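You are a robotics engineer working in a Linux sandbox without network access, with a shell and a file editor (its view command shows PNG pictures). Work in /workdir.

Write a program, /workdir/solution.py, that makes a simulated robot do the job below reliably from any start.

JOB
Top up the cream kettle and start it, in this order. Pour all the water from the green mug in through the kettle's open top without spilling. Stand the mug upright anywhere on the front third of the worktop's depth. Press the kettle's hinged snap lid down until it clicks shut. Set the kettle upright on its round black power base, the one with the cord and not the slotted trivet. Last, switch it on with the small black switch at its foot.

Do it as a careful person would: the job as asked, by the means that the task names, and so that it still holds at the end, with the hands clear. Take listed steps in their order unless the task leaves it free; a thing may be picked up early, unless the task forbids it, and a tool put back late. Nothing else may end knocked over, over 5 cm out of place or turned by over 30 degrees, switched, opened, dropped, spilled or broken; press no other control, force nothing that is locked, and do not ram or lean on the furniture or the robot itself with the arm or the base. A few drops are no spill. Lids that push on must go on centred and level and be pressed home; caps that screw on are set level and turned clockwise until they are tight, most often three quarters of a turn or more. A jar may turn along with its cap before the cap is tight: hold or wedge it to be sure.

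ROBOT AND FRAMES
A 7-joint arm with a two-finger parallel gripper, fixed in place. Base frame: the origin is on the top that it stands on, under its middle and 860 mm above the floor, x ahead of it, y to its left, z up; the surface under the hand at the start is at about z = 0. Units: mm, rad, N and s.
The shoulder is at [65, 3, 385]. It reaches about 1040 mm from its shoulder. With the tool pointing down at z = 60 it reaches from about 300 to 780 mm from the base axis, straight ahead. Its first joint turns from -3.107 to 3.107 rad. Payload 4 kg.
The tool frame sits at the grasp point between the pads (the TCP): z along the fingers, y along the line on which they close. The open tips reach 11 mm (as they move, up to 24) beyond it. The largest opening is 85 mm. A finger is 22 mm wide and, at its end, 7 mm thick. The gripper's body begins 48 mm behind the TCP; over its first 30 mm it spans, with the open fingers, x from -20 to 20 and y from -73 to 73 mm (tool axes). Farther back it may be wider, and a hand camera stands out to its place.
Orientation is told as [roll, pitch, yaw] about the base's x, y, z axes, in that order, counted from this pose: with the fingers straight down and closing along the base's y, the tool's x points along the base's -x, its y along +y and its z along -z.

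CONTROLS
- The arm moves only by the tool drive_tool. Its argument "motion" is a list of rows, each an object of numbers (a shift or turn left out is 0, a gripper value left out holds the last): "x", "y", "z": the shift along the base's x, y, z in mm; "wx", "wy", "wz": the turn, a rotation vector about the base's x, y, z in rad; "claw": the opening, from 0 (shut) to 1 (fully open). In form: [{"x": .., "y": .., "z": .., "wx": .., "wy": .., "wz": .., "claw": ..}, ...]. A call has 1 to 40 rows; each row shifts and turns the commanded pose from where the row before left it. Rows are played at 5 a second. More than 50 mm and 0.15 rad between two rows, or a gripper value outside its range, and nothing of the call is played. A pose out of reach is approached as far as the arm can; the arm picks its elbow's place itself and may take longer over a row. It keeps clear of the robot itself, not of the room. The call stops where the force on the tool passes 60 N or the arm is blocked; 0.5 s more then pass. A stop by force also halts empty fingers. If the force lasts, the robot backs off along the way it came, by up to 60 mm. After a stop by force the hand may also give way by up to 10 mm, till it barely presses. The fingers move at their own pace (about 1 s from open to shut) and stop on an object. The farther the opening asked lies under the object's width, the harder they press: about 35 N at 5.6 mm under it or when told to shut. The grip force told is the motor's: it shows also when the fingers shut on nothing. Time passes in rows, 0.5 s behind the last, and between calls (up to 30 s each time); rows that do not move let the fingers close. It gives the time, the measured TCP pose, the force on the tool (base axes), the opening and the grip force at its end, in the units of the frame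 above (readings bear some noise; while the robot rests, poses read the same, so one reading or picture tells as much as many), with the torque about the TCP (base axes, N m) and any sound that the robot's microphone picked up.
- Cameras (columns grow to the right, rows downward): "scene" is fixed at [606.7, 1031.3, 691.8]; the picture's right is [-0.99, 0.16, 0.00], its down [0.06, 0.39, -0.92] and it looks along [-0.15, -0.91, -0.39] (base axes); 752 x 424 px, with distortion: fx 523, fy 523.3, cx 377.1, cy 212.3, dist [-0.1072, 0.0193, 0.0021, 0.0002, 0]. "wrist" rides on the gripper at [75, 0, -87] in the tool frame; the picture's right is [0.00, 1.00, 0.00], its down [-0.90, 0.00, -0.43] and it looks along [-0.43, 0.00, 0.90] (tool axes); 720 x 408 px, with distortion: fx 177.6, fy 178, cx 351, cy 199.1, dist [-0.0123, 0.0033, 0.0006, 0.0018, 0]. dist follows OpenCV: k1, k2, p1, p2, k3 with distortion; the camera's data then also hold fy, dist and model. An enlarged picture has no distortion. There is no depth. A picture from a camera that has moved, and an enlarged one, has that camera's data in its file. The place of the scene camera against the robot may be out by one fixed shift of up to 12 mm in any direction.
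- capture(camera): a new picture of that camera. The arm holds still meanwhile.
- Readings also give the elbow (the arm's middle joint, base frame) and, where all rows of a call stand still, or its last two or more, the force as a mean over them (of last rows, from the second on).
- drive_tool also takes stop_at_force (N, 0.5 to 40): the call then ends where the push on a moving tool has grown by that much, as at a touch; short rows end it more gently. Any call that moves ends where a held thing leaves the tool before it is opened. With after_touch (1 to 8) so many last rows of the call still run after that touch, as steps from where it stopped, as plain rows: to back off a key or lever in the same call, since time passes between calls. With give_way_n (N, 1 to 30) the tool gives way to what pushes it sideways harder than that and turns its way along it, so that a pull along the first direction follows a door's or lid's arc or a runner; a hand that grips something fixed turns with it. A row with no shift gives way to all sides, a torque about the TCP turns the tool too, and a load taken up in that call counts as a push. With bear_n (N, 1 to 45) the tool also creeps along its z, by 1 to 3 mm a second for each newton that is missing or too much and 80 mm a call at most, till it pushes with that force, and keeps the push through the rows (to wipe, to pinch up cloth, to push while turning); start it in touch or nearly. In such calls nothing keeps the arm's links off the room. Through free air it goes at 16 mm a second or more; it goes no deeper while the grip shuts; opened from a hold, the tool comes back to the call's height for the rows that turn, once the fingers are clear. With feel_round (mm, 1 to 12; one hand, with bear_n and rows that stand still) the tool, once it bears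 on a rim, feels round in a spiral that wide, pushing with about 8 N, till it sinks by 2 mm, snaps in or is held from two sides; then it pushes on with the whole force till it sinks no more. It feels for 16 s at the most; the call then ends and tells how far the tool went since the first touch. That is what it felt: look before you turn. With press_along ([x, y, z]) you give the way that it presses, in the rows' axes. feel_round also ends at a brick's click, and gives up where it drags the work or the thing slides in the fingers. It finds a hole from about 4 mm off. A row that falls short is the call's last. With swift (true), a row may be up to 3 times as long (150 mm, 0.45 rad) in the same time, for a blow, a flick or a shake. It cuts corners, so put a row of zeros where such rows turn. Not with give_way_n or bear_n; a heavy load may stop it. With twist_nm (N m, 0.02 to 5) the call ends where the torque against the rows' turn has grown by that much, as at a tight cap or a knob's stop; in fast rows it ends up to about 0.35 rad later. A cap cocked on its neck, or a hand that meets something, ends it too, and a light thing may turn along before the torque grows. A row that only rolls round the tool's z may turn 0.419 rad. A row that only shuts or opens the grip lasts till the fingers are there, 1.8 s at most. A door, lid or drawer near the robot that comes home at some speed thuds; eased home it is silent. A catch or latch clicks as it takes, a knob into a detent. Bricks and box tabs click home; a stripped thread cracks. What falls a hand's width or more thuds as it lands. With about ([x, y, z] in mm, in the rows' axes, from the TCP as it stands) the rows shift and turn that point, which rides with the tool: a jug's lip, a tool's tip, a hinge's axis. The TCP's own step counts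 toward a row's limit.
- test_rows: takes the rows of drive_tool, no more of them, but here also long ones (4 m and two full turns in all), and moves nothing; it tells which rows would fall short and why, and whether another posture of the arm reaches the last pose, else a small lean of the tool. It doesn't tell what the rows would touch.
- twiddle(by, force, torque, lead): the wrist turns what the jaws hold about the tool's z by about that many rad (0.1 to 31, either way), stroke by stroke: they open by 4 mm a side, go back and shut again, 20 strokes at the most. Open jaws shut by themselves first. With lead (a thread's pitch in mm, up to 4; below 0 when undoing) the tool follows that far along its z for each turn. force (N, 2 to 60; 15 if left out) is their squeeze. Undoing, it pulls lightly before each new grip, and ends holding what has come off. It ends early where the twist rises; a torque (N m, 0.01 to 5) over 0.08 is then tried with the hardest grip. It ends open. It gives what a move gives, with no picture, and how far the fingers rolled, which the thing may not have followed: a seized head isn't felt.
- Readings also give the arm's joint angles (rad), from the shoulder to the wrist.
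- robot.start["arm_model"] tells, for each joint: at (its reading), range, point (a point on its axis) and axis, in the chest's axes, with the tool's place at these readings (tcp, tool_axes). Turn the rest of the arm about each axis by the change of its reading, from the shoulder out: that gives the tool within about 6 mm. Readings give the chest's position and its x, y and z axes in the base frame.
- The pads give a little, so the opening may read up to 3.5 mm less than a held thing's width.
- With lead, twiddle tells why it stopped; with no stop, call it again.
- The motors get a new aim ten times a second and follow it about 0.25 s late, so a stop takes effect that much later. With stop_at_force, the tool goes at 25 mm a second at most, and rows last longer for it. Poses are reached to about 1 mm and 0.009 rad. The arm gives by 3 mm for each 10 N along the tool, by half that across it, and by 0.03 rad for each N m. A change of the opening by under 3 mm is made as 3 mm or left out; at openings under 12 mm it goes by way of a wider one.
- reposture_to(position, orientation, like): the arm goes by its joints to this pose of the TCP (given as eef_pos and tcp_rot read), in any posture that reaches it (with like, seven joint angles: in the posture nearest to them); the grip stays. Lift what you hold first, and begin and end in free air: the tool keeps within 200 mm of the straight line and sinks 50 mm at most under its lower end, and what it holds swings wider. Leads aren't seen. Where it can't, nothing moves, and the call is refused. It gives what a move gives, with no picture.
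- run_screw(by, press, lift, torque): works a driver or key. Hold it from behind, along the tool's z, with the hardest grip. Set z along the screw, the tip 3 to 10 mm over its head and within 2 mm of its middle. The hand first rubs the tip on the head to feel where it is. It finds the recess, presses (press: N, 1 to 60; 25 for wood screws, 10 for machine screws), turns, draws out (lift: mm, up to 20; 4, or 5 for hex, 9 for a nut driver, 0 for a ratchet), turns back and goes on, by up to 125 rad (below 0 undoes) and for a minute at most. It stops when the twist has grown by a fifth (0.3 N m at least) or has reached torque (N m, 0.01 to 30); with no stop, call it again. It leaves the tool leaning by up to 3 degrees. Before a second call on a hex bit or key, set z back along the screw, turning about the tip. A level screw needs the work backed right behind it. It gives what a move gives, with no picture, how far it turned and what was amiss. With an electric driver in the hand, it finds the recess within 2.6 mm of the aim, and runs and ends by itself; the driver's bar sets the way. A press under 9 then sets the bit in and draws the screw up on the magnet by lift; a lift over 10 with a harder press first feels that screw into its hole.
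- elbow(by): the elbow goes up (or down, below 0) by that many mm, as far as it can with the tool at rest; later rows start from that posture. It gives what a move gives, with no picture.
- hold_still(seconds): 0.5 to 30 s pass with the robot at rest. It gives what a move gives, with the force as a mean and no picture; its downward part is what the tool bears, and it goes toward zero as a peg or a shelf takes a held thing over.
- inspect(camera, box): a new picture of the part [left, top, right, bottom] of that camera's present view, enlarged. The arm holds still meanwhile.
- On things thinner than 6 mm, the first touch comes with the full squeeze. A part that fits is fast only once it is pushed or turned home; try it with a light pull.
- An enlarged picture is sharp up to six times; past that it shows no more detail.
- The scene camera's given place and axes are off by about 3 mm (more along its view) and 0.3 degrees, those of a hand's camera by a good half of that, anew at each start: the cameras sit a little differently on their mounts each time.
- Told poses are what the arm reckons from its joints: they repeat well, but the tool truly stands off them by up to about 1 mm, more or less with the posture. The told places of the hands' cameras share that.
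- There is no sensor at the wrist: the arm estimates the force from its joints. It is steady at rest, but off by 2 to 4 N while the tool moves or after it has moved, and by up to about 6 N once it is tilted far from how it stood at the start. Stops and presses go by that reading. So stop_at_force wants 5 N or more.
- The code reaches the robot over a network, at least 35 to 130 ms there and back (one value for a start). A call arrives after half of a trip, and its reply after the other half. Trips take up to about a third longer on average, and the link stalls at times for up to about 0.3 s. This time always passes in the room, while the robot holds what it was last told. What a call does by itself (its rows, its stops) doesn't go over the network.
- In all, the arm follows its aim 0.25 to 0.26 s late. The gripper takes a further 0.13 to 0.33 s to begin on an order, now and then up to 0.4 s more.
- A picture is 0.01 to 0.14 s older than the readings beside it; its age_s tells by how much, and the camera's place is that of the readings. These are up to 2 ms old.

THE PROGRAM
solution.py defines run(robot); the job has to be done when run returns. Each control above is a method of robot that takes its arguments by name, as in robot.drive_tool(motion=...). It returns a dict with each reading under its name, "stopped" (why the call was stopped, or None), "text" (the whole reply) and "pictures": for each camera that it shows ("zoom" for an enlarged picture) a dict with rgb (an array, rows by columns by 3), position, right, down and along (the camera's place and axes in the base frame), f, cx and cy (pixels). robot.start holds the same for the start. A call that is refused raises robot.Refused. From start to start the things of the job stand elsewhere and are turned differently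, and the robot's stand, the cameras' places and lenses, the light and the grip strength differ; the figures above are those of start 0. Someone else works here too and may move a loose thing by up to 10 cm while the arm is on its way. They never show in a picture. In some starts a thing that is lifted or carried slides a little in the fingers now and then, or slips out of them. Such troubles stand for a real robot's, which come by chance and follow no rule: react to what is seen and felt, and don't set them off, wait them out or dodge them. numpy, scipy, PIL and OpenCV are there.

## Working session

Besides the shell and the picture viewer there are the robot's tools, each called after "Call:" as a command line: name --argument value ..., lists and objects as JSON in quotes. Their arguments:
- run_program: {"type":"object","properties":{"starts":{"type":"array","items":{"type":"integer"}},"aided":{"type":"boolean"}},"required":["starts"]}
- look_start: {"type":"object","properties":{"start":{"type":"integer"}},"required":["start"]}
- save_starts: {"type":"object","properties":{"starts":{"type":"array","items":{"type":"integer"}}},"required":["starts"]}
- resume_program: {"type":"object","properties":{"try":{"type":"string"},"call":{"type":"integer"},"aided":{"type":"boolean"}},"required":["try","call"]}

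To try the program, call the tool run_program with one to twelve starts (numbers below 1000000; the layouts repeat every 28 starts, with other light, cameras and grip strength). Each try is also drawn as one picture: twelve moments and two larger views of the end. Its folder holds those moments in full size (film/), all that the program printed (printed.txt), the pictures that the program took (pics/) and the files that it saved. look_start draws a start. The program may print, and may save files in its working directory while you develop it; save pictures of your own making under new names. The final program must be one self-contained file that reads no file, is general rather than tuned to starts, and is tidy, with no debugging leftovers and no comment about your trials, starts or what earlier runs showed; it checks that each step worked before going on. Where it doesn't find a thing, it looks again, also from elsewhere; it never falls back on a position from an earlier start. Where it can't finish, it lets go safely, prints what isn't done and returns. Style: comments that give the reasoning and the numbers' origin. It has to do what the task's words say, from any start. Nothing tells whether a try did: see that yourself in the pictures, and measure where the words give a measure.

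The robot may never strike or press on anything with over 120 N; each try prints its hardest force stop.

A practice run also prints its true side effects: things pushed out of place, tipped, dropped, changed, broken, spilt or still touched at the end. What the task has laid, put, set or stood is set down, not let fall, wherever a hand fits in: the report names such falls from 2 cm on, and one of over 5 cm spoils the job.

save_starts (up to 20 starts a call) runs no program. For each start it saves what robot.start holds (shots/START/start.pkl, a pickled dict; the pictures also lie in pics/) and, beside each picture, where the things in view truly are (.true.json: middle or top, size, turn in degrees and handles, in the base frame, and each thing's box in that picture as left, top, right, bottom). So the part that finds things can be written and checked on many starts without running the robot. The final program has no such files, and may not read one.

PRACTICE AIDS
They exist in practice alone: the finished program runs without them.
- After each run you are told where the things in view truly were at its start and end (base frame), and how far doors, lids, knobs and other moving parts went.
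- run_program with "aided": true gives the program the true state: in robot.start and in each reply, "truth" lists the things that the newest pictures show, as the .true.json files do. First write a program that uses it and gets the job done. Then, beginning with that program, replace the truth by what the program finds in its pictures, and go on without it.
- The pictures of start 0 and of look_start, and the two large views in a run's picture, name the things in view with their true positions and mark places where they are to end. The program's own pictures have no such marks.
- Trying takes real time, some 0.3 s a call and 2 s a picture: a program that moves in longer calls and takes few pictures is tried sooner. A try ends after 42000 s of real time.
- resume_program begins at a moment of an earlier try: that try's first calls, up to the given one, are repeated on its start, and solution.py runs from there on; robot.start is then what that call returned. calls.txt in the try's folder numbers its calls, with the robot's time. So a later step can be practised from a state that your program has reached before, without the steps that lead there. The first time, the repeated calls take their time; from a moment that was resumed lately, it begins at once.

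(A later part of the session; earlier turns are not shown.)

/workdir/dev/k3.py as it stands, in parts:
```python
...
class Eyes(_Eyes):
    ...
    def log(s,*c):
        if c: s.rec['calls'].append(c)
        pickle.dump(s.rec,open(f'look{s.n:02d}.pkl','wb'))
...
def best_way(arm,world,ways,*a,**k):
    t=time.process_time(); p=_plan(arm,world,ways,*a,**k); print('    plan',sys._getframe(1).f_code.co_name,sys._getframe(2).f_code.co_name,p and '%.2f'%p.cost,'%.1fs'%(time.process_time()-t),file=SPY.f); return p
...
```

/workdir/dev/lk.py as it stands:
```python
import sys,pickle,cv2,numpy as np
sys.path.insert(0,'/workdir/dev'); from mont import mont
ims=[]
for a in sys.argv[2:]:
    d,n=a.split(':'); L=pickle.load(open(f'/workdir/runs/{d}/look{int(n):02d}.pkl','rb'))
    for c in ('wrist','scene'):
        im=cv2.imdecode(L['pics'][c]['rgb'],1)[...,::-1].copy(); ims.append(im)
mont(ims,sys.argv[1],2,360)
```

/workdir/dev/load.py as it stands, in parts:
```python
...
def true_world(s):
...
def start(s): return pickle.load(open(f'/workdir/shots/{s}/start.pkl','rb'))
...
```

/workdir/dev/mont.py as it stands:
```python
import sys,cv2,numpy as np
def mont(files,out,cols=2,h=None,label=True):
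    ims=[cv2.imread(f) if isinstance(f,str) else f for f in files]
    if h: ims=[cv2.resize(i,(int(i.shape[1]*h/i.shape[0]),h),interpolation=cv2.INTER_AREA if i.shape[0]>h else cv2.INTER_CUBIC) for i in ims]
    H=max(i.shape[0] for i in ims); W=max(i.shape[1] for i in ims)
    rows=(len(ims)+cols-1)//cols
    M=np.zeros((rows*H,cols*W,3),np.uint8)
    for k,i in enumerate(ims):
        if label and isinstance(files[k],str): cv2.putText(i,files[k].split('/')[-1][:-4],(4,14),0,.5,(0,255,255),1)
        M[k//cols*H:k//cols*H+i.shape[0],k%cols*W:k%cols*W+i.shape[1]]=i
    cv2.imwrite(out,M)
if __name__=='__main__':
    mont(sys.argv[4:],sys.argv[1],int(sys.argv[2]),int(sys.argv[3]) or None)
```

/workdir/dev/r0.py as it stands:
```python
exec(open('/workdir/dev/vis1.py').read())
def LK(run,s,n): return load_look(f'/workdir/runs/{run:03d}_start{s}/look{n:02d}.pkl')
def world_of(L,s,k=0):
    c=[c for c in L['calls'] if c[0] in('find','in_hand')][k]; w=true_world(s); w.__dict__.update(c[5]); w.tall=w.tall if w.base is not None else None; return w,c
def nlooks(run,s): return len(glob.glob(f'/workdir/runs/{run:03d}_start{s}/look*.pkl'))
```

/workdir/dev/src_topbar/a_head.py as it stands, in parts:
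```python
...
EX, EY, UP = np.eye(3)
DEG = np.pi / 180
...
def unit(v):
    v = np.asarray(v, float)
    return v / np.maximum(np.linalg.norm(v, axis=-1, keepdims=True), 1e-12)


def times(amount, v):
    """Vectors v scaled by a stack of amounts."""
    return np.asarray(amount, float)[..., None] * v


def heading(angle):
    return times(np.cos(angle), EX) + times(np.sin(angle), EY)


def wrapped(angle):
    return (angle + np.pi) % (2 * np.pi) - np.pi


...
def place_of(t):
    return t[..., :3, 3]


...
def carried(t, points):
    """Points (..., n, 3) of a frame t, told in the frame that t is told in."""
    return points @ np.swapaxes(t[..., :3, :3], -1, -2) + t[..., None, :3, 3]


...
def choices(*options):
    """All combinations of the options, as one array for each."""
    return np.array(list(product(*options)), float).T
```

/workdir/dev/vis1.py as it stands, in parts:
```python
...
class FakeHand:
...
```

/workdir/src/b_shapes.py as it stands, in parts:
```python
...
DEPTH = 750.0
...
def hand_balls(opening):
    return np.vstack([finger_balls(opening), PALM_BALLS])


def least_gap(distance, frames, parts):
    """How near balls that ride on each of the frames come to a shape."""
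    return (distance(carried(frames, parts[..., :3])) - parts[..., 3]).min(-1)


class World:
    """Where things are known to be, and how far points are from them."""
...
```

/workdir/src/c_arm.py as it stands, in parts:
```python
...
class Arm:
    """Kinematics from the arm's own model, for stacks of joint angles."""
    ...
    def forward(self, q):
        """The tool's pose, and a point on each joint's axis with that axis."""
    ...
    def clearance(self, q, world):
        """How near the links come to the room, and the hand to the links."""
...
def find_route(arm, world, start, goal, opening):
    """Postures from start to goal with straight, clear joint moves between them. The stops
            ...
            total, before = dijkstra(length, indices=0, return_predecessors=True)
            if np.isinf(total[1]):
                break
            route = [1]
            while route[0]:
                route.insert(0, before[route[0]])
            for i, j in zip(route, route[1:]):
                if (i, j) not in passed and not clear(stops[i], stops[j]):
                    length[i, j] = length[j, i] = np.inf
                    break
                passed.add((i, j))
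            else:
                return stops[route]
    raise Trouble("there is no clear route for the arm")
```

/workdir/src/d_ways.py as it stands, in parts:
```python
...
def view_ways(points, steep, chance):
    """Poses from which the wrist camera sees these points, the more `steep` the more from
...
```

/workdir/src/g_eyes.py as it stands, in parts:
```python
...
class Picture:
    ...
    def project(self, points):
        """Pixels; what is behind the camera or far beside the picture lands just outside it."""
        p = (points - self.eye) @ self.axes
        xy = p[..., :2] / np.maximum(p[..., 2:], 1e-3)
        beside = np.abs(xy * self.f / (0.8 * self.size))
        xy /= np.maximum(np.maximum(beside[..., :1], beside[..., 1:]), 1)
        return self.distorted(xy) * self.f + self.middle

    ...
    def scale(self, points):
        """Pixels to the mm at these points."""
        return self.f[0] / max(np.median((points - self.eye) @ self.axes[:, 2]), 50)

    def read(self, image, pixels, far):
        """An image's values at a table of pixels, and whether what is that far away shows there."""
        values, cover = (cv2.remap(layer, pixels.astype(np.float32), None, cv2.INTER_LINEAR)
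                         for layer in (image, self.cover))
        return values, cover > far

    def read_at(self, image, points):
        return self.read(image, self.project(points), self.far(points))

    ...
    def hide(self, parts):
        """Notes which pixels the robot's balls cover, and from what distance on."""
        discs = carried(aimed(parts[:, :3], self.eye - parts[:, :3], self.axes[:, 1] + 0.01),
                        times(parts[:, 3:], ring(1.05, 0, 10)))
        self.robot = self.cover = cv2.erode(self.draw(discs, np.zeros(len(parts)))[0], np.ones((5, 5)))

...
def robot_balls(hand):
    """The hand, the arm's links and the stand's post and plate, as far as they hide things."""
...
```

Call:
run_program --starts '[41,69,97,125,153,181]' --aided true

```text
start 41: the program ran to its end; ended at 26 s after 18 calls; force stops 0; side effects: none; picture: runs/038_start41/film.png
truly, at the start (base frame, mm): mug middle [404.0, -25.0, 48.0], turned 145.0 degrees; kettle middle [808.0, -6.0, 98.0], turned -36.0 degrees; worktop top [164.0, -32.0, 0.0], turned 180.0 degrees; kettle lid middle [826.0, -18.0, 256.0], turned to 81.9 degrees (shut 0.0, open 82.0); kettle base top [699.0, -537.0, 17.0], turned 10.0 degrees; kettle switch middle [771.0, -98.0, 22.0], turned to -0.0 degrees (shut 0.0, open 14.0)
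truly, at the end (base frame, mm): mug middle [404.0, -25.0, 48.0], turned 145.0 degrees; kettle middle [808.0, -6.0, 98.0], turned -36.0 degrees; worktop top [164.0, -32.0, 0.0], turned 180.0 degrees; kettle lid middle [826.0, -18.0, 256.0], turned to 81.9 degrees (shut 0.0, open 82.0); kettle base top [699.0, -537.0, 17.0], turned 10.0 degrees; kettle switch middle [771.0, -98.0, 22.0], turned to -0.0 degrees (shut 0.0, open 14.0); tumbler middle [500.0, -560.0, 626.0], turned 180.0 degrees; kettle base plug middle [650.0, -631.0, 160.0], turned 180.0 degrees; aubergine middle [619.0, -350.0, 62.0], turned -168.0 degrees; kettle base cord middle [707.0, -536.0, 66.0]; aubergine middle [599.0, -235.0, 63.0], turned 172.0 degrees; mug middle [360.0, -560.0, 628.0], turned 155.0 degrees; wooden board middle [570.0, -290.0, 11.0], turned -177.0 degrees; onion middle [445.0, -350.0, 61.0], turned 180.0 degrees; kettle base middle [699.0, -537.0, 12.0], turned -10.0 degrees; trivet middle [520.0, -525.0, 9.0], turned 180.0 degrees
truly, parts that move: kettle lid turns from 0 (shut) to 82 (open) degrees: 81.9 at the start, 81.9 to 81.9 on the way, 81.9 at the end; kettle switch turns from 0 (shut) to 14 (open) degrees: -0 at the start, -0 to -0 on the way, -0 at the end; kitchen scale tare button slides from 0 (shut) to 2 (open) mm: -0 at the start, -0 to -0 on the way, -0 at the end
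calls 18 real 38 cpu 9

start 69: the program ran to its end; ended at 38 s after 24 calls; force stops 0; side effects: none; picture: runs/038_start69/film.png
truly, at the start (base frame, mm): mug middle [404.0, -25.0, 48.0], turned 145.0 degrees; kettle middle [808.0, -6.0, 98.0], turned -36.0 degrees; worktop top [164.0, -32.0, 0.0], turned 180.0 degrees; kettle lid middle [826.0, -18.0, 256.0], turned to 81.9 degrees (shut 0.0, open 82.0); kettle base top [699.0, -537.0, 17.0], turned 10.0 degrees; kettle switch middle [771.0, -98.0, 22.0], turned to -0.0 degrees (shut 0.0, open 14.0)
truly, at the end (base frame, mm): mug middle [404.0, -25.0, 48.0], turned 145.0 degrees; kettle middle [808.0, -6.0, 98.0], turned -36.0 degrees; worktop top [164.0, -32.0, 0.0], turned 180.0 degrees; kettle lid middle [826.0, -18.0, 256.0], turned to 81.9 degrees (shut 0.0, open 82.0); kettle base top [699.0, -537.0, 17.0], turned 10.0 degrees; kettle switch middle [771.0, -98.0, 22.0], turned to -0.0 degrees (shut 0.0, open 14.0); tumbler middle [500.0, -560.0, 626.0], turned 180.0 degrees; kettle base plug middle [650.0, -631.0, 160.0], turned 180.0 degrees; aubergine middle [619.0, -350.0, 62.0], turned -168.0 degrees; kettle base cord middle [707.0, -536.0, 66.0]; aubergine middle [599.0, -235.0, 63.0], turned 172.0 degrees; mug middle [360.0, -560.0, 628.0], turned 155.0 degrees; wooden board middle [570.0, -290.0, 11.0], turned -177.0 degrees; onion middle [445.0, -350.0, 61.0], turned 180.0 degrees; kettle base middle [699.0, -537.0, 12.0], turned -10.0 degrees; trivet middle [520.0, -525.0, 9.0], turned 180.0 degrees
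truly, parts that move: kettle lid turns from 0 (shut) to 82 (open) degrees: 81.9 at the start, 81.9 to 81.9 on the way, 81.9 at the end; kettle switch turns from 0 (shut) to 14 (open) degrees: -0 at the start, -0 to -0 on the way, -0 at the end
calls 24 real 48 cpu 8

start 97: the program crashed; ended at 0 s after 2 calls; force stops 0; side effects: none; picture: runs/038_start97/film.png
truly, at the start (base frame, mm): mug middle [404.0, -25.0, 48.0], turned 145.0 degrees; kettle middle [808.0, -6.0, 98.0], turned -36.0 degrees; worktop top [165.0, -32.0, 0.0], turned 180.0 degrees; kettle lid middle [826.0, -18.0, 256.0], turned to 81.9 degrees (shut 0.0, open 82.0); kettle base top [699.0, -537.0, 17.0], turned 10.0 degrees; kettle switch middle [771.0, -98.0, 22.0], turned to -0.0 degrees (shut 0.0, open 14.0)
truly, at the end (base frame, mm): mug middle [404.0, -25.0, 48.0], turned 145.0 degrees; kettle middle [808.0, -6.0, 98.0], turned -36.0 degrees; worktop top [165.0, -32.0, 0.0], turned 180.0 degrees; kettle lid middle [826.0, -18.0, 256.0], turned to 81.9 degrees (shut 0.0, open 82.0); kettle base top [699.0, -537.0, 17.0], turned 10.0 degrees; kettle switch middle [771.0, -98.0, 22.0], turned to -0.0 degrees (shut 0.0, open 14.0)
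truly, parts that move: kettle lid turns from 0 (shut) to 82 (open) degrees: 81.9 at the start, 81.9 to 81.9 on the way, 81.9 at the end; kettle switch turns from 0 (shut) to 14 (open) degrees: -0 at the start, -0 to -0 on the way, -0 at the end
calls 2 real 14 cpu 10
Traceback (most recent call last):
  File "solution.py", line 1931, in run
    try: _run(SPY)
         ~~~~^^^^^
  File "solution.py", line 1934, in _run
    j=Job(robot); j.survey('mug','kettle'); j.find_base()
                  ~~~~~~~~^^^^^^^^^^^^^^^^
  File "solution.py", line 1515, in survey
    self.view(carried(world.room, choices([-600, -400, -200, 0], [-DEPTH / 3, 0], [0, 150]).T), 0.6)
    ~~~~~~~~~^^^^^^^^^^^^^^^^^^^^^^^^^^^^^^^^^^^^^^^^^^^^^^^^^^^^^^^^^^^^^^^^^^^^^^^^^^^^^^^^^^^^^^^
  File "solution.py", line 1503, in view
    self.go(self.plan(view_ways(points, steep, 0.15 + 0.3 * self.setbacks), "look"), FULL_OPENING)
    ~~~~~~~^^^^^^^^^^^^^^^^^^^^^^^^^^^^^^^^^^^^^^^^^^^^^^^^^^^^^^^^^^^^^^^^^^^^^^^^^^^^^^^^^^^^^^^
  File "solution.py", line 1540, in go
    self.hand.travel(self.world, plan.posture, plan.paths[0][0])
    ~~~~~~~~~~~~~~~~^^^^^^^^^^^^^^^^^^^^^^^^^^^^^^^^^^^^^^^^^^^^
  File "solution.py", line 983, in travel
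    route = find_route(self.arm, world, self.q, posture, max(self.width, 0))
  File "solution.py", line 613, in find_route
    raise Trouble("there is no clear route for the arm")
<run_path>.Trouble: there is no clear route for the arm

start 125: the program ran to its end; ended at 24 s after 17 calls; force stops 0; side effects: none; picture: runs/038_start125/film.png
truly, at the start (base frame, mm): mug middle [404.0, -25.0, 48.0], turned 145.0 degrees; kettle middle [808.0, -6.0, 98.0], turned -36.0 degrees; worktop top [164.0, -32.0, 0.0], turned 180.0 degrees; kettle lid middle [826.0, -18.0, 256.0], turned to 81.9 degrees (shut 0.0, open 82.0); kettle base top [699.0, -537.0, 17.0], turned 10.0 degrees; kettle switch middle [771.0, -98.0, 22.0], turned to -0.0 degrees (shut 0.0, open 14.0); garlic bulb middle [440.0, -240.0, 48.0], turned 180.0 degrees; aubergine middle [599.0, -235.0, 63.0], turned 172.0 degrees
truly, at the end (base frame, mm): mug middle [404.0, -25.0, 48.0], turned 145.0 degrees; kettle middle [808.0, -6.0, 98.0], turned -36.0 degrees; kettle lid middle [826.0, -18.0, 256.0], turned to 81.9 degrees (shut 0.0, open 82.0); kettle base top [699.0, -537.0, 17.0], turned 10.0 degrees; kettle switch middle [771.0, -98.0, 22.0], turned to -0.0 degrees (shut 0.0, open 14.0); tumbler middle [500.0, -560.0, 626.0], turned 180.0 degrees; kettle base plug middle [650.0, -631.0, 160.0], turned 180.0 degrees; aubergine middle [619.0, -350.0, 62.0], turned -168.0 degrees; kettle base cord middle [707.0, -536.0, 66.0]; aubergine middle [599.0, -235.0, 63.0], turned 172.0 degrees; mug middle [360.0, -560.0, 628.0], turned 155.0 degrees; wooden board middle [570.0, -290.0, 11.0], turned -177.0 degrees; onion middle [445.0, -350.0, 61.0], turned 180.0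 degrees; kettle base middle [699.0, -537.0, 12.0], turned -10.0 degrees; trivet middle [520.0, -525.0, 9.0], turned 180.0 degrees
truly, parts that move: kettle lid turns from 0 (shut) to 82 (open) degrees: 81.9 at the start, 81.9 to 81.9 on the way, 81.9 at the end; kettle switch turns from 0 (shut) to 14 (open) degrees: -0 at the start, -0 to -0 on the way, -0 at the end
calls 17 real 41 cpu 9

start 153: the program ran to its end; ended at 24 s after 17 calls; force stops 0; side effects: none; picture: runs/038_start153/film.png
truly, at the start (base frame, mm): mug middle [404.0, -25.0, 48.0], turned 145.0 degrees; kettle middle [808.0, -6.0, 98.0], turned -36.0 degrees; worktop top [165.0, -32.0, 0.0], turned 180.0 degrees; kettle lid middle [826.0, -18.0, 256.0], turned to 81.9 degrees (shut 0.0, open 82.0); kettle base top [699.0, -537.0, 17.0], turned 10.0 degrees; kettle switch middle [771.0, -98.0, 22.0], turned to -0.0 degrees (shut 0.0, open 14.0)
truly, at the end (base frame, mm): mug middle [404.0, -25.0, 48.0], turned 145.0 degrees; kettle middle [808.0, -6.0, 98.0], turned -36.0 degrees; worktop top [165.0, -32.0, 0.0], turned 180.0 degrees; kettle lid middle [826.0, -18.0, 256.0], turned to 81.9 degrees (shut 0.0, open 82.0); kettle base top [699.0, -537.0, 17.0], turned 10.0 degrees; kettle switch middle [771.0, -98.0, 22.0], turned to -0.0 degrees (shut 0.0, open 14.0); tumbler middle [500.0, -560.0, 626.0], turned 180.0 degrees; kettle base plug middle [650.0, -631.0, 160.0], turned 180.0 degrees; aubergine middle [620.0, -350.0, 62.0], turned -168.0 degrees; kettle base cord middle [707.0, -536.0, 66.0]; aubergine middle [599.0, -235.0, 63.0], turned 172.0 degrees; mug middle [360.0, -560.0, 628.0], turned 155.0 degrees; wooden board middle [570.0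, -290.0, 11.0], turned -177.0 degrees; onion middle [445.0, -350.0, 61.0], turned -180.0 degrees; kettle base middle [699.0, -537.0, 12.0], turned -10.0 degrees; trivet middle [520.0, -525.0, 9.0], turned 180.0 degrees
truly, parts that move: kettle lid turns from 0 (shut) to 82 (open) degrees: 81.9 at the start, 81.9 to 81.9 on the way, 81.9 at the end; kettle switch turns from 0 (shut) to 14 (open) degrees: -0 at the start, -0 to -0 on the way, -0 at the end
calls 17 real 42 cpu 9

start 181: the program ran to its end; ended at 25 s after 18 calls; force stops 0; side effects: none; picture: runs/038_start181/film.png
truly, at the start (base frame, mm): mug middle [404.0, -25.0, 48.0], turned 145.0 degrees; kettle middle [808.0, -6.0, 98.0], turned -36.0 degrees; worktop top [164.0, -32.0, 0.0], turned 180.0 degrees; kettle lid middle [826.0, -18.0, 256.0], turned to 81.9 degrees (shut 0.0, open 82.0); kettle base top [699.0, -537.0, 17.0], turned 10.0 degrees; kettle switch middle [771.0, -98.0, 22.0], turned to -0.0 degrees (shut 0.0, open 14.0)
truly, at the end (base frame, mm): mug middle [404.0, -25.0, 48.0], turned 145.0 degrees; kettle middle [808.0, -6.0, 98.0], turned -36.0 degrees; worktop top [164.0, -32.0, 0.0], turned 180.0 degrees; kettle lid middle [826.0, -18.0, 256.0], turned to 81.9 degrees (shut 0.0, open 82.0); kettle base top [699.0, -537.0, 17.0], turned 10.0 degrees; kettle switch middle [771.0, -98.0, 22.0], turned to -0.0 degrees (shut 0.0, open 14.0); tumbler middle [500.0, -560.0, 626.0], turned 180.0 degrees; kettle base plug middle [650.0, -631.0, 160.0], turned 180.0 degrees; aubergine middle [619.0, -350.0, 62.0], turned -168.0 degrees; kettle base cord middle [707.0, -536.0, 66.0]; aubergine middle [599.0, -235.0, 63.0], turned 172.0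 degrees; mug middle [360.0, -560.0, 628.0], turned 155.0 degrees; wooden board middle [570.0, -290.0, 11.0], turned -177.0 degrees; onion middle [445.0, -350.0, 61.0], turned 180.0 degrees; kettle base middle [699.0, -537.0, 12.0], turned -10.0 degrees; trivet middle [520.0, -525.0, 9.0], turned 180.0 degrees
truly, parts that move: kettle lid turns from 0 (shut) to 82 (open) degrees: 81.9 at the start, 81.9 to 81.9 on the way, 81.9 at the end; kettle switch turns from 0 (shut) to 14 (open) degrees: -0 at the start, -0 to -0 on the way, -0 at the end; kitchen scale tare button slides from 0 (shut) to 2 (open) mm: -0 at the start, -0 to -0 on the way, -0 at the end
calls 18 real 42 cpu 9
```

```bash
cd /workdir && export OMP_NUM_THREADS=1 OPENBLAS_NUM_THREADS=1 && for s in 97 69 41; do grep -v "^  [0-9]" runs/038_start$s/spy.txt | cut -c1-150 | head -6; done; grep -h -A1 "LOOK 1 " runs/*/spy.txt | grep room | tr -d '\n' | tr -s ' '; echo; python3 dev/lk.py view/a.png 038_start97:1
```

```text
    LOOK 1 call 2 run>_run>survey
    room [-6.2  0.1  0.4]
    plan plan view 0.97 0.1s
    TROUBLE there is no clear route for the arm
    LOOK 1 call 2 run>_run>survey
    room [-6.5  0.6 -0.3]
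    plan plan view 0.87 0.0s
    LOOK 2 call 12 run>_run>survey
    room [-1.   2.5  0. ]
    LOOK 3 call 14 _run>survey>look
    LOOK 1 call 2 run>_run>survey
    room [-4.8 -2.6 -0.4]
    plan plan view 0.94 0.1s
    LOOK 2 call 7 run>_run>survey
    room [-2.3  0.9 -0.1]
    LOOK 3 call 9 _run>survey>look
 room [-3.8 -3.7 -0.4] room [-1.2 -8.5 -0.2] room [-3.5 -2. 0. ] room [-4.1 -0.4 -0.2] room [-0.3 0.9 -0.1] room [-5.5 4.9 0.3] room [-2.1 -0.4 -0.5] room [-4.2 0.6 0.1] room [-8.2 1.1 0.1] room [-5.8 -1. -0.1] room [-3.3 0.9 -0.1] room [-5.6 -3.8 -0.5] room [-1.7 -4.1 -0.2] room [-1. -5.7 -0.3] room [-10.3 -5.4 -0.1] room [-1. -3.7 -0.3] room [-4. -5.4 -0.3] room [-1.6 0.4 -0.2] room [-2.7 -1.1 0.1] room [-0.6 -0.8 -0.2] room [-7.2 -3.9 -0.2] room [-6. -1. 0.] room [-3. -4.2 -0.3] room [-2.8 -2.7 -0.4] room [-3. 4. 0.] room [-0.6 -4.3 -0.5] room None room None room None room [-3. -0.9 -0.3] room [-6.5 -0.9 -0.3] room [ 0.4 -4.3 -0.5] room [-4.8 -2.6 -0.4] room [-6.5 0.6 -0.3] room [-6.2 0.1 0.4]
```

View /workdir/view/a.png

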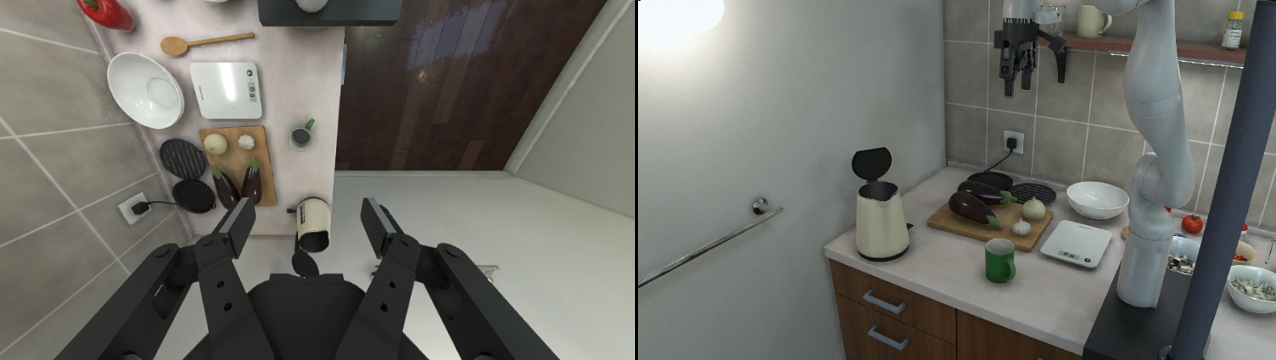

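```bash
cd /workdir && export OMP_NUM_THREADS=1 OPENBLAS_NUM_THREADS=1 && cat > dev/t23.py <<'EOF'
exec(open('/workdir/dev/r0.py').read())
L=LK(38,97,1); arm=Arm(start(13)); w=World(); w.room=L['calls'][0][2]; q0=L['q']; print(q0)
for k in range(24):
    p=best_way(arm,w,view_ways(carried(w.room, choices([-600, -400, -200, 0], [-DEPTH / 3, 0], [0, 150]).T),.6,.15),None,q0); t=time.time()
    try: r=find_route(arm,w,q0,p.posture,85); n=len(r),np.abs(np.diff(r,axis=0)).max(1).sum().round(1)
    except Trouble: n=None
    print(k,p.posture,'%.2f'%p.cost,n,'%.1fs'%(time.time()-t),arm.clearance(p.posture,w).round())
EOF
python3 dev/t23.py
```

```text
[-2.02 -0.48 -1.23  1.44 -0.47  1.84 -2.45]
0 [-0.5   0.4  -0.5   1.11  0.19  1.41  1.59] 0.93 (4, np.float64(4.3)) 2.3s 80.0
1 [-0.49  0.4  -0.47  1.11  0.17  1.4   1.6 ] 0.92 (4, np.float64(4.4)) 6.1s 80.0
2 [-0.51  0.67 -0.87  0.79  0.55  1.58  1.44] 0.87 (5, np.float64(5.0)) 4.8s 80.0
3 [-0.76  0.27 -0.89  1.36  0.24  1.35 -1.71] 0.94 (4, np.float64(2.5)) 1.7s 80.0
4 [-0.45  0.63 -0.68  0.79  0.41  1.55  1.5 ] 0.93 (5, np.float64(4.7)) 6.4s 80.0
5 [-0.2   0.56 -0.02  0.81 -0.02  1.51  1.71] 0.95 (4, np.float64(4.5)) 8.1s 80.0
6 [-0.42  0.26 -0.77  1.35  0.28  1.36 -1.94] 0.95 (5, np.float64(3.1)) 6.7s 80.0
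7 [-0.39  0.6  -0.51  0.8   0.29  1.53  1.56] 0.94 (4, np.float64(4.3)) 9.5s 80.0
8 [-0.54  0.7  -1.    0.79  0.65  1.61  1.4 ] 0.90 (5, np.float64(4.9)) 1.2s 80.0
9 [-0.73  0.51 -1.    1.1   0.48  1.47  1.4 ] 0.94 (4, np.float64(4.5)) 2.0s 80.0
10 [-0.2   0.56 -0.02  0.81 -0.02  1.51  1.71] 0.89 (5, np.float64(5.0)) 8.8s 80.0
11 [-0.51  0.68 -0.9   0.79  0.57  1.59  1.43] 0.94 (5, np.float64(5.0)) 1.7s 80.0
12 [-0.4   0.6  -0.53  0.8   0.3   1.53  1.55] 0.91 (5, np.float64(4.4)) 5.0s 80.0
13 [-0.71  0.5  -0.94  1.1   0.44  1.46  1.43] 0.92 (4, np.float64(5.2)) 3.1s 80.0
14 [-0.51  0.68 -0.9   0.79  0.57  1.59  1.43] 0.89 (4, np.float64(4.1)) 2.5s 80.0
15 [-0.53  0.69 -0.95  0.79  0.61  1.6   1.42] 0.89 (4, np.float64(4.4)) 3.2s 80.0
16 [-0.45  0.63 -0.67  0.79  0.41  1.55  1.51] 0.86 (4, np.float64(4.2)) 3.7s 80.0
17 [-0.89  0.34 -1.12  1.36  0.36  1.38 -1.81] 0.93 (4, np.float64(2.5)) 2.2s 80.0
18 [-0.8   0.6  -1.23  1.1   0.64  1.53  1.3 ] 0.90 (4, np.float64(4.5)) 2.3s 80.0
19 [-0.52  0.69 -0.95  0.79  0.61  1.6   1.42] 0.91 (4, np.float64(4.0)) 2.3s 80.0
20 [-0.6   0.35 -1.11  1.34  0.44  1.41 -2.07] 0.95 (5, np.float64(2.8)) 4.3s 80.0
21 [-0.43  0.62 -0.62  0.79  0.37  1.54  1.52] 0.86 (4, np.float64(4.5)) 2.3s 80.0
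22 [-0.52  0.68 -0.93  0.79  0.59  1.59  1.43] 0.89 (4, np.float64(4.9)) 2.8s 80.0
23 [-0.43  0.62 -0.61  0.8   0.36  1.54  1.53] 0.89 (4, np.float64(5.4)) 2.1s 80.0
```

```bash
cd /workdir && export OMP_NUM_THREADS=1 OPENBLAS_NUM_THREADS=1 && cat > dev/t24.py <<'EOF'
exec(open('/workdir/dev/r0.py').read())
L=LK(38,97,1); arm=Arm(start(13)); w=World(); w.room=L['calls'][0][2]; q0=L['q']; hand=hand_balls(85)
g=np.array([-0.45,0.63,-0.68,0.79,0.41,1.55,1.5])
def show(a,b,n=9):
    for q in np.linspace(a,b,n):
        t,P,_=arm.forward(q); print(q,'elbow',P[3].round(),'wrist',P[5].round(),'tcp',place_of(t).round(),arm.clearance(q,w).round(),least_gap(w.distance,t,hand).round())
    print()
show(q0,g)
for k in range(3):
    r=find_route(arm,w,q0,g,85); print(r)
import collections
print(collections.Counter(tuple(np.sign(pickle.load(open(f,'rb'))['joint angles'])[:3]) for f in glob.glob('/workdir/shots/*/start.pkl')))
EOF
python3 dev/t24.py
```

```text
[-2.02 -0.48 -1.23  1.44 -0.47  1.84 -2.45] elbow [139. 185. 755.] wrist [377.  -4. 836.] tcp [377.  -6. 527.] 44.0 108.0
[-1.82 -0.34 -1.16  1.36 -0.36  1.8  -1.95] elbow [ 88. 145. 779.] wrist [342. -10. 880.] tcp [373. -21. 573.] -7.0 108.0
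[-1.63 -0.2  -1.1   1.28 -0.25  1.77 -1.46] elbow [ 56.  91. 796.] wrist [320. -35. 912.] tcp [379. -46. 608.] -27.0 108.0
[-1.43 -0.07 -1.03  1.2  -0.14  1.73 -0.97] elbow [ 47.  32. 804.] wrist [317. -70. 929.] tcp [397. -76. 630.] 21.0 108.0
[-1.24  0.07 -0.96  1.11 -0.03  1.69 -0.47] elbow [ 61. -27. 805.] wrist [ 337. -108.  931.] tcp [ 430. -106.  636.] 80.0 108.0
[-1.04  0.21 -0.89  1.03  0.08  1.66  0.02] elbow [ 96. -76. 797.] wrist [ 379. -137.  920.] tcp [ 477. -129.  626.] 80.0 108.0
[-0.84  0.35 -0.82  0.95  0.19  1.62  0.51] elbow [ 148. -110.  782.] wrist [ 439. -149.  894.] tcp [ 536. -138.  600.] 80.0 108.0
[-0.65  0.49 -0.75  0.87  0.3   1.59  1.01] elbow [ 211. -123.  758.] wrist [ 510. -137.  856.] tcp [ 600. -130.  560.] 80.0 108.0
[-0.45  0.63 -0.68  0.79  0.41  1.55  1.5 ] elbow [ 277. -113.  727.] wrist [581. -98. 806.] tcp [ 663. -101.  508.] 80.0 108.0

[[-2.02 -0.48 -1.23  1.44 -0.47  1.84 -2.45]
 [-2.57 -0.17 -1.63  1.25 -0.54  1.79 -2.36]
 [-2.17  0.15 -1.61  1.14 -0.15  1.48 -1.05]
 [-0.94  0.43 -1.02  0.64  0.08  1.64  0.65]
 [-0.45  0.63 -0.68  0.79  0.41  1.55  1.5 ]]
[[-2.02 -0.48 -1.23  1.44 -0.47  1.84 -2.45]
 [-2.44 -0.41 -1.78  0.86 -0.4   1.87 -1.54]
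 [-2.4   0.08 -1.44  0.43 -0.5   1.75 -1.56]
 [-1.28  0.48 -1.12  0.57  0.12  1.67  0.31]
 [-0.45  0.63 -0.68  0.79  0.41  1.55  1.5 ]]
[[-2.02 -0.48 -1.23  1.44 -0.47  1.84 -2.45]
 [-2.53 -0.22 -1.22  1.71 -0.35  1.38 -2.54]
 [-2.14  0.09 -1.1   1.62 -0.47  1.71 -2.15]
 [-1.46  0.26 -0.81  1.04 -0.26  1.56 -0.34]
 [-0.45  0.63 -0.68  0.79  0.41  1.55  1.5 ]]
Counter({(np.float64(1.0), np.float64(1.0), np.float64(1.0)): 18, (np.float64(-1.0), np.float64(1.0), np.float64(1.0)): 17, (np.float64(1.0), np.float64(-1.0), np.float64(1.0)): 16, (np.float64(1.0), np.float64(1.0), np.float64(-1.0)): 14, (np.float64(-1.0), np.float64(1.0), np.float64(-1.0)): 3, (np.float64(-1.0), np.float64(-1.0), np.float64(-1.0)): 3})
```

```bash
cd /workdir && export OMP_NUM_THREADS=1 OPENBLAS_NUM_THREADS=1 && python3 - <<'EOF'
p='src/c_arm.py'; s=open(p).read()
s=s.replace('''                    length[i, j] = length[j, i] = np.inf
                    break''','''                    length[i, j] = length[j, i] = np.inf
                    length[[i, j]] += 0.04  # so that the search turns from stops that lead nowhere
                    break''')
open(p,'w').write(s)
EOF
cat > dev/t25.py <<'EOF'
exec(open('/workdir/dev/r0.py').read())
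import os
S=sorted(int(f.split('/')[-2]) for f in glob.glob('/workdir/shots/*/start.pkl')); k=int(sys.argv[1])
for s in S[k::2]:
    st=start(s); arm=Arm(st); w=World(); w.room=true_world(s).room; q0=np.array(st['joint angles']); o=[]; T=time.time()
    for _ in range(4):
        p=best_way(arm,w,view_ways(carried(w.room, choices([-600, -400, -200, 0], [-DEPTH / 3, 0], [0, 150]).T),.6,.15),None,q0)
        try: r=find_route(arm,w,q0,p.posture,85); o.append('%d/%.1f'%(len(r),np.abs(np.diff(r,axis=0))[:,:6].max(1).sum()))
        except Trouble: o.append('FAIL')
    if time.time()-T>1.5 or 'FAIL' in o: print(s,q0,o,'%.1fs'%((time.time()-T)/4),flush=True)
EOF
(python3 dev/t25.py 0 > /tmp/a.txt & python3 dev/t25.py 1 > /tmp/b.txt; wait); cat /tmp/a.txt /tmp/b.txt; python3 dev/t23.py | awk '{print $(NF-3),$(NF-2),$(NF-1)}' | tr '\n' ' ' | sed 's/np.float64//g'
```

```text
123 [-1.94 -0.48 -1.25  1.54 -0.46  1.75 -2.5 ] ['4/2.9', '4/2.4', '3/2.6', '4/2.5'] 1.3s
77 [-2.06 -0.5  -1.23  1.5  -0.48  1.8  -2.38] ['4/1.8', '4/2.0', '3/1.5', '3/1.9'] 0.8s
97 [-2.02 -0.48 -1.23  1.44 -0.47  1.84 -2.45] ['3/2.6', '3/3.4', '4/2.9', '3/2.8'] 1.4s
1.44 -0.47 1.84 (4, (4.3)) 1.2s (4, (5.6)) 2.5s (4, (6.0)) 2.1s (4, (4.8)) 2.1s (4, (4.9)) 2.2s (3, (4.7)) 2.2s (4, (4.7)) 1.6s (4, (5.2)) 1.4s (3, (3.9)) 1.3s (4, (4.0)) 2.4s (4, (5.2)) 2.0s (4, (4.2)) 1.5s (4, (4.9)) 2.2s (4, (2.8)) 1.3s (3, (3.8)) 1.8s (3, (4.8)) 2.3s (3, (4.3)) 2.5s (4, (3.3)) 1.8s (3, (5.4)) 2.0s (4, (5.7)) 2.5s (4, (4.0)) 1.9s (3, (3.9)) 1.7s (4, (3.1)) 1.3s (4, (5.1)) 3.0s 
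```

```bash
cd /workdir && export OMP_NUM_THREADS=1 OPENBLAS_NUM_THREADS=1 && cat > dev/v20.py <<'EOF'
exec(open('/workdir/dev/r0.py').read())
import re
from mont import mont
PLUG=np.array([-296,-722,127.])
def ridge(P,room,base):
    roots=np.arange(0,360,1.5)*DEG; plug=carried(room,PLUG[None])[0]
    rim=place_of(base)+88*heading(roots)+26*UP
    line=rim[:,None]+times(np.linspace(.05,.6,24),(plug-rim)[:,None])
    side=unit(np.cross(plug-rim,line.mean(1)-P.eye))[:,None]*2.2/P.scale(line[:,12])
    light=np.log(P.rgb.mean(2,np.float32)+8)
    v=[P.read_at(light,line+k*side) for k in(-1,0,1)]
    up=np.minimum(v[1][0]-v[0][0],v[1][0]-v[2][0]); dn=np.minimum(v[0][0]-v[1][0],v[2][0]-v[1][0])
    free=v[1][1]
    far=np.abs(wrapped(roots-np.arctan2(*(plug-place_of(base))[1::-1])))>100*DEG
    a=np.median(up*free,1)*far; b=np.median(dn*free,1)*far
    # stub
    ringp=place_of(base)+times(np.array([96,99,102.]),heading(roots)[:,None])+14*UP
    l,f=P.read_at(light,ringp); l=l.mean(1); st=np.minimum(np.roll(l,6),np.roll(l,-6))-l; st*=far
    return '%4.0f %.2f | %4.0f %.2f | stub %4.0f %.2f'%(roots[a.argmax()]/DEG,a.max(),roots[b.argmax()]/DEG,b.max(),roots[st.argmax()]/DEG,st.max())
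ims=[]
for d in sorted(glob.glob('/workdir/runs/038_*')+glob.glob('/workdir/runs/02[14]_*')):
    run,s=map(int,re.findall(r'(\d+)_start(\d+)',d)[0]); o=[]; arm=Arm(start(s%28))
    for n in range(1,nlooks(run,s)+1):
        L=LK(run,s,n)
        if 'find_base' in L['by'] and len(o)<2:
            c=[c for c in L['calls'] if c[1]=='base'][0]; P=Picture(L['pics']['wrist'],128); P.eye=P.told+L['tool'][:3,:3]@np.median(L['state']['mounts'],0); P.hide(robot_balls(FakeHand(arm,L)))
            o.append(ridge(P,c[5]['room'],c[4]))
            if s%28==13 and len(o)==2:
                px=P.project(place_of(c[4])[None])[0]; im=cv2.getRectSubPix(P.rgb,(130,130),tuple(map(float,px))); ims.append(cv2.resize((255*(im/255.)**.55).astype(np.uint8)[...,::-1].copy(),(420,420),interpolation=cv2.INTER_CUBIC))
    print(s,s%28,' || '.join(o))
mont(ims,'/workdir/view/a.png',3,420)
EOF
python3 dev/v20.py
```

```text
508 4   62 0.00 |    0 0.04 | stub    2 0.06 ||  117 -0.00 |  117 -0.00 | stub   44 0.03
510 6  104 -0.00 |  352 0.02 | stub  308 0.17 ||  104 -0.00 |  306 0.00 | stub  306 0.39
511 7  160 -0.00 |   45 0.01 | stub   34 0.06 ||  160 -0.00 |  160 -0.00 | stub    0 0.04
513 9   87 0.01 |   76 0.02 | stub  354 0.11 ||  115 -0.00 |  115 -0.00 | stub  318 0.11
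515 11  115 -0.00 |  115 -0.00 | stub   45 0.04 ||  115 -0.00 |  115 -0.00 | stub   69 0.03
516 12   81 0.01 |    0 0.02 | stub  348 0.05 ||   38 0.00 |  115 -0.00 | stub  338 0.04
517 13   54 0.19 |   33 0.10 | stub   56 0.65 ||   54 0.19 |  348 0.07 | stub   60 1.26
519 15  110 0.00 |   14 0.01 | stub  345 0.06 ||  114 -0.00 |  114 -0.00 | stub   74 0.03
520 16  115 -0.00 |    9 0.02 | stub  339 0.08 ||  115 -0.00 |   33 0.01 | stub  321 0.04
521 17  115 -0.00 |  115 -0.00 | stub  358 0.03 ||  115 -0.00 |  115 -0.00 | stub  344 0.03
522 18   93 0.01 |   39 0.00 | stub   46 0.13 ||   58 0.02 |   64 0.00 | stub   36 0.29
530 26   75 0.01 |    7 0.03 | stub  348 0.06 ||  117 -0.00 |  117 -0.00 | stub  316 0.02
535 3   80 0.01 |    4 0.03 | stub  346 0.11 ||   38 0.00 |   27 0.01 | stub  316 0.04
538 6  104 -0.00 |   57 0.01 | stub   18 0.06 ||  104 -0.00 |  104 -0.00 | stub  306 0.35
546 14  117 -0.00 |    2 0.07 | stub  318 0.06 ||  115 -0.00 |  115 -0.00 | stub  114 0.02
550 18  111 -0.00 |   46 0.00 | stub  315 0.16 ||  111 -0.00 |  111 -0.00 | stub   38 0.38
552 20   60 0.01 |    3 0.07 | stub  345 0.05 ||  117 -0.00 |   30 0.00 | stub  316 0.03
554 22  117 -0.00 |   68 0.00 | stub  324 0.05 ||  117 -0.00 |   52 0.00 | stub   50 0.01
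555 23  115 -0.00 |  115 -0.00 | stub  344 0.03 ||  115 -0.00 |   40 0.01 | stub  344 0.03
556 24   52 0.00 |   76 0.01 | stub  322 0.05 ||   68 0.00 |  115 -0.00 | stub  316 0.09
557 25  117 -0.00 |    7 0.02 | stub  339 0.05 ||  117 -0.00 |   45 0.00 | stub  316 0.05
558 26   98 0.01 |  111 0.01 | stub  356 0.04 ||  117 -0.00 |   40 0.02 | stub  316 0.06
559 27  115 -0.00 |  115 -0.00 | stub    0 0.03 ||  115 -0.00 |   33 0.01 | stub  318 0.03
579 19   88 0.00 |    3 0.01 | stub  357 0.04 ||  117 -0.00 |  117 -0.00 | stub  110 0.04
125 13   51 0.11 |  134 0.01 | stub   58 0.34 ||   54 0.17 |   58 0.03 | stub   60 0.69
153 13   51 0.14 |   24 0.06 | stub   58 0.45 ||   54 0.13 |   48 0.06 | stub   57 1.07
181 13   52 0.08 |   33 0.13 | stub   57 0.41 ||   54 0.18 |  348 0.08 | stub   58 1.18
41 13   52 0.12 |   32 0.08 | stub   57 0.59 ||   52 0.11 |   58 0.08 | stub   58 0.93
69 13   52 0.19 |   26 0.06 | stub   58 0.60 ||   54 0.18 |  348 0.06 | stub   57 1.01
97 13 
```

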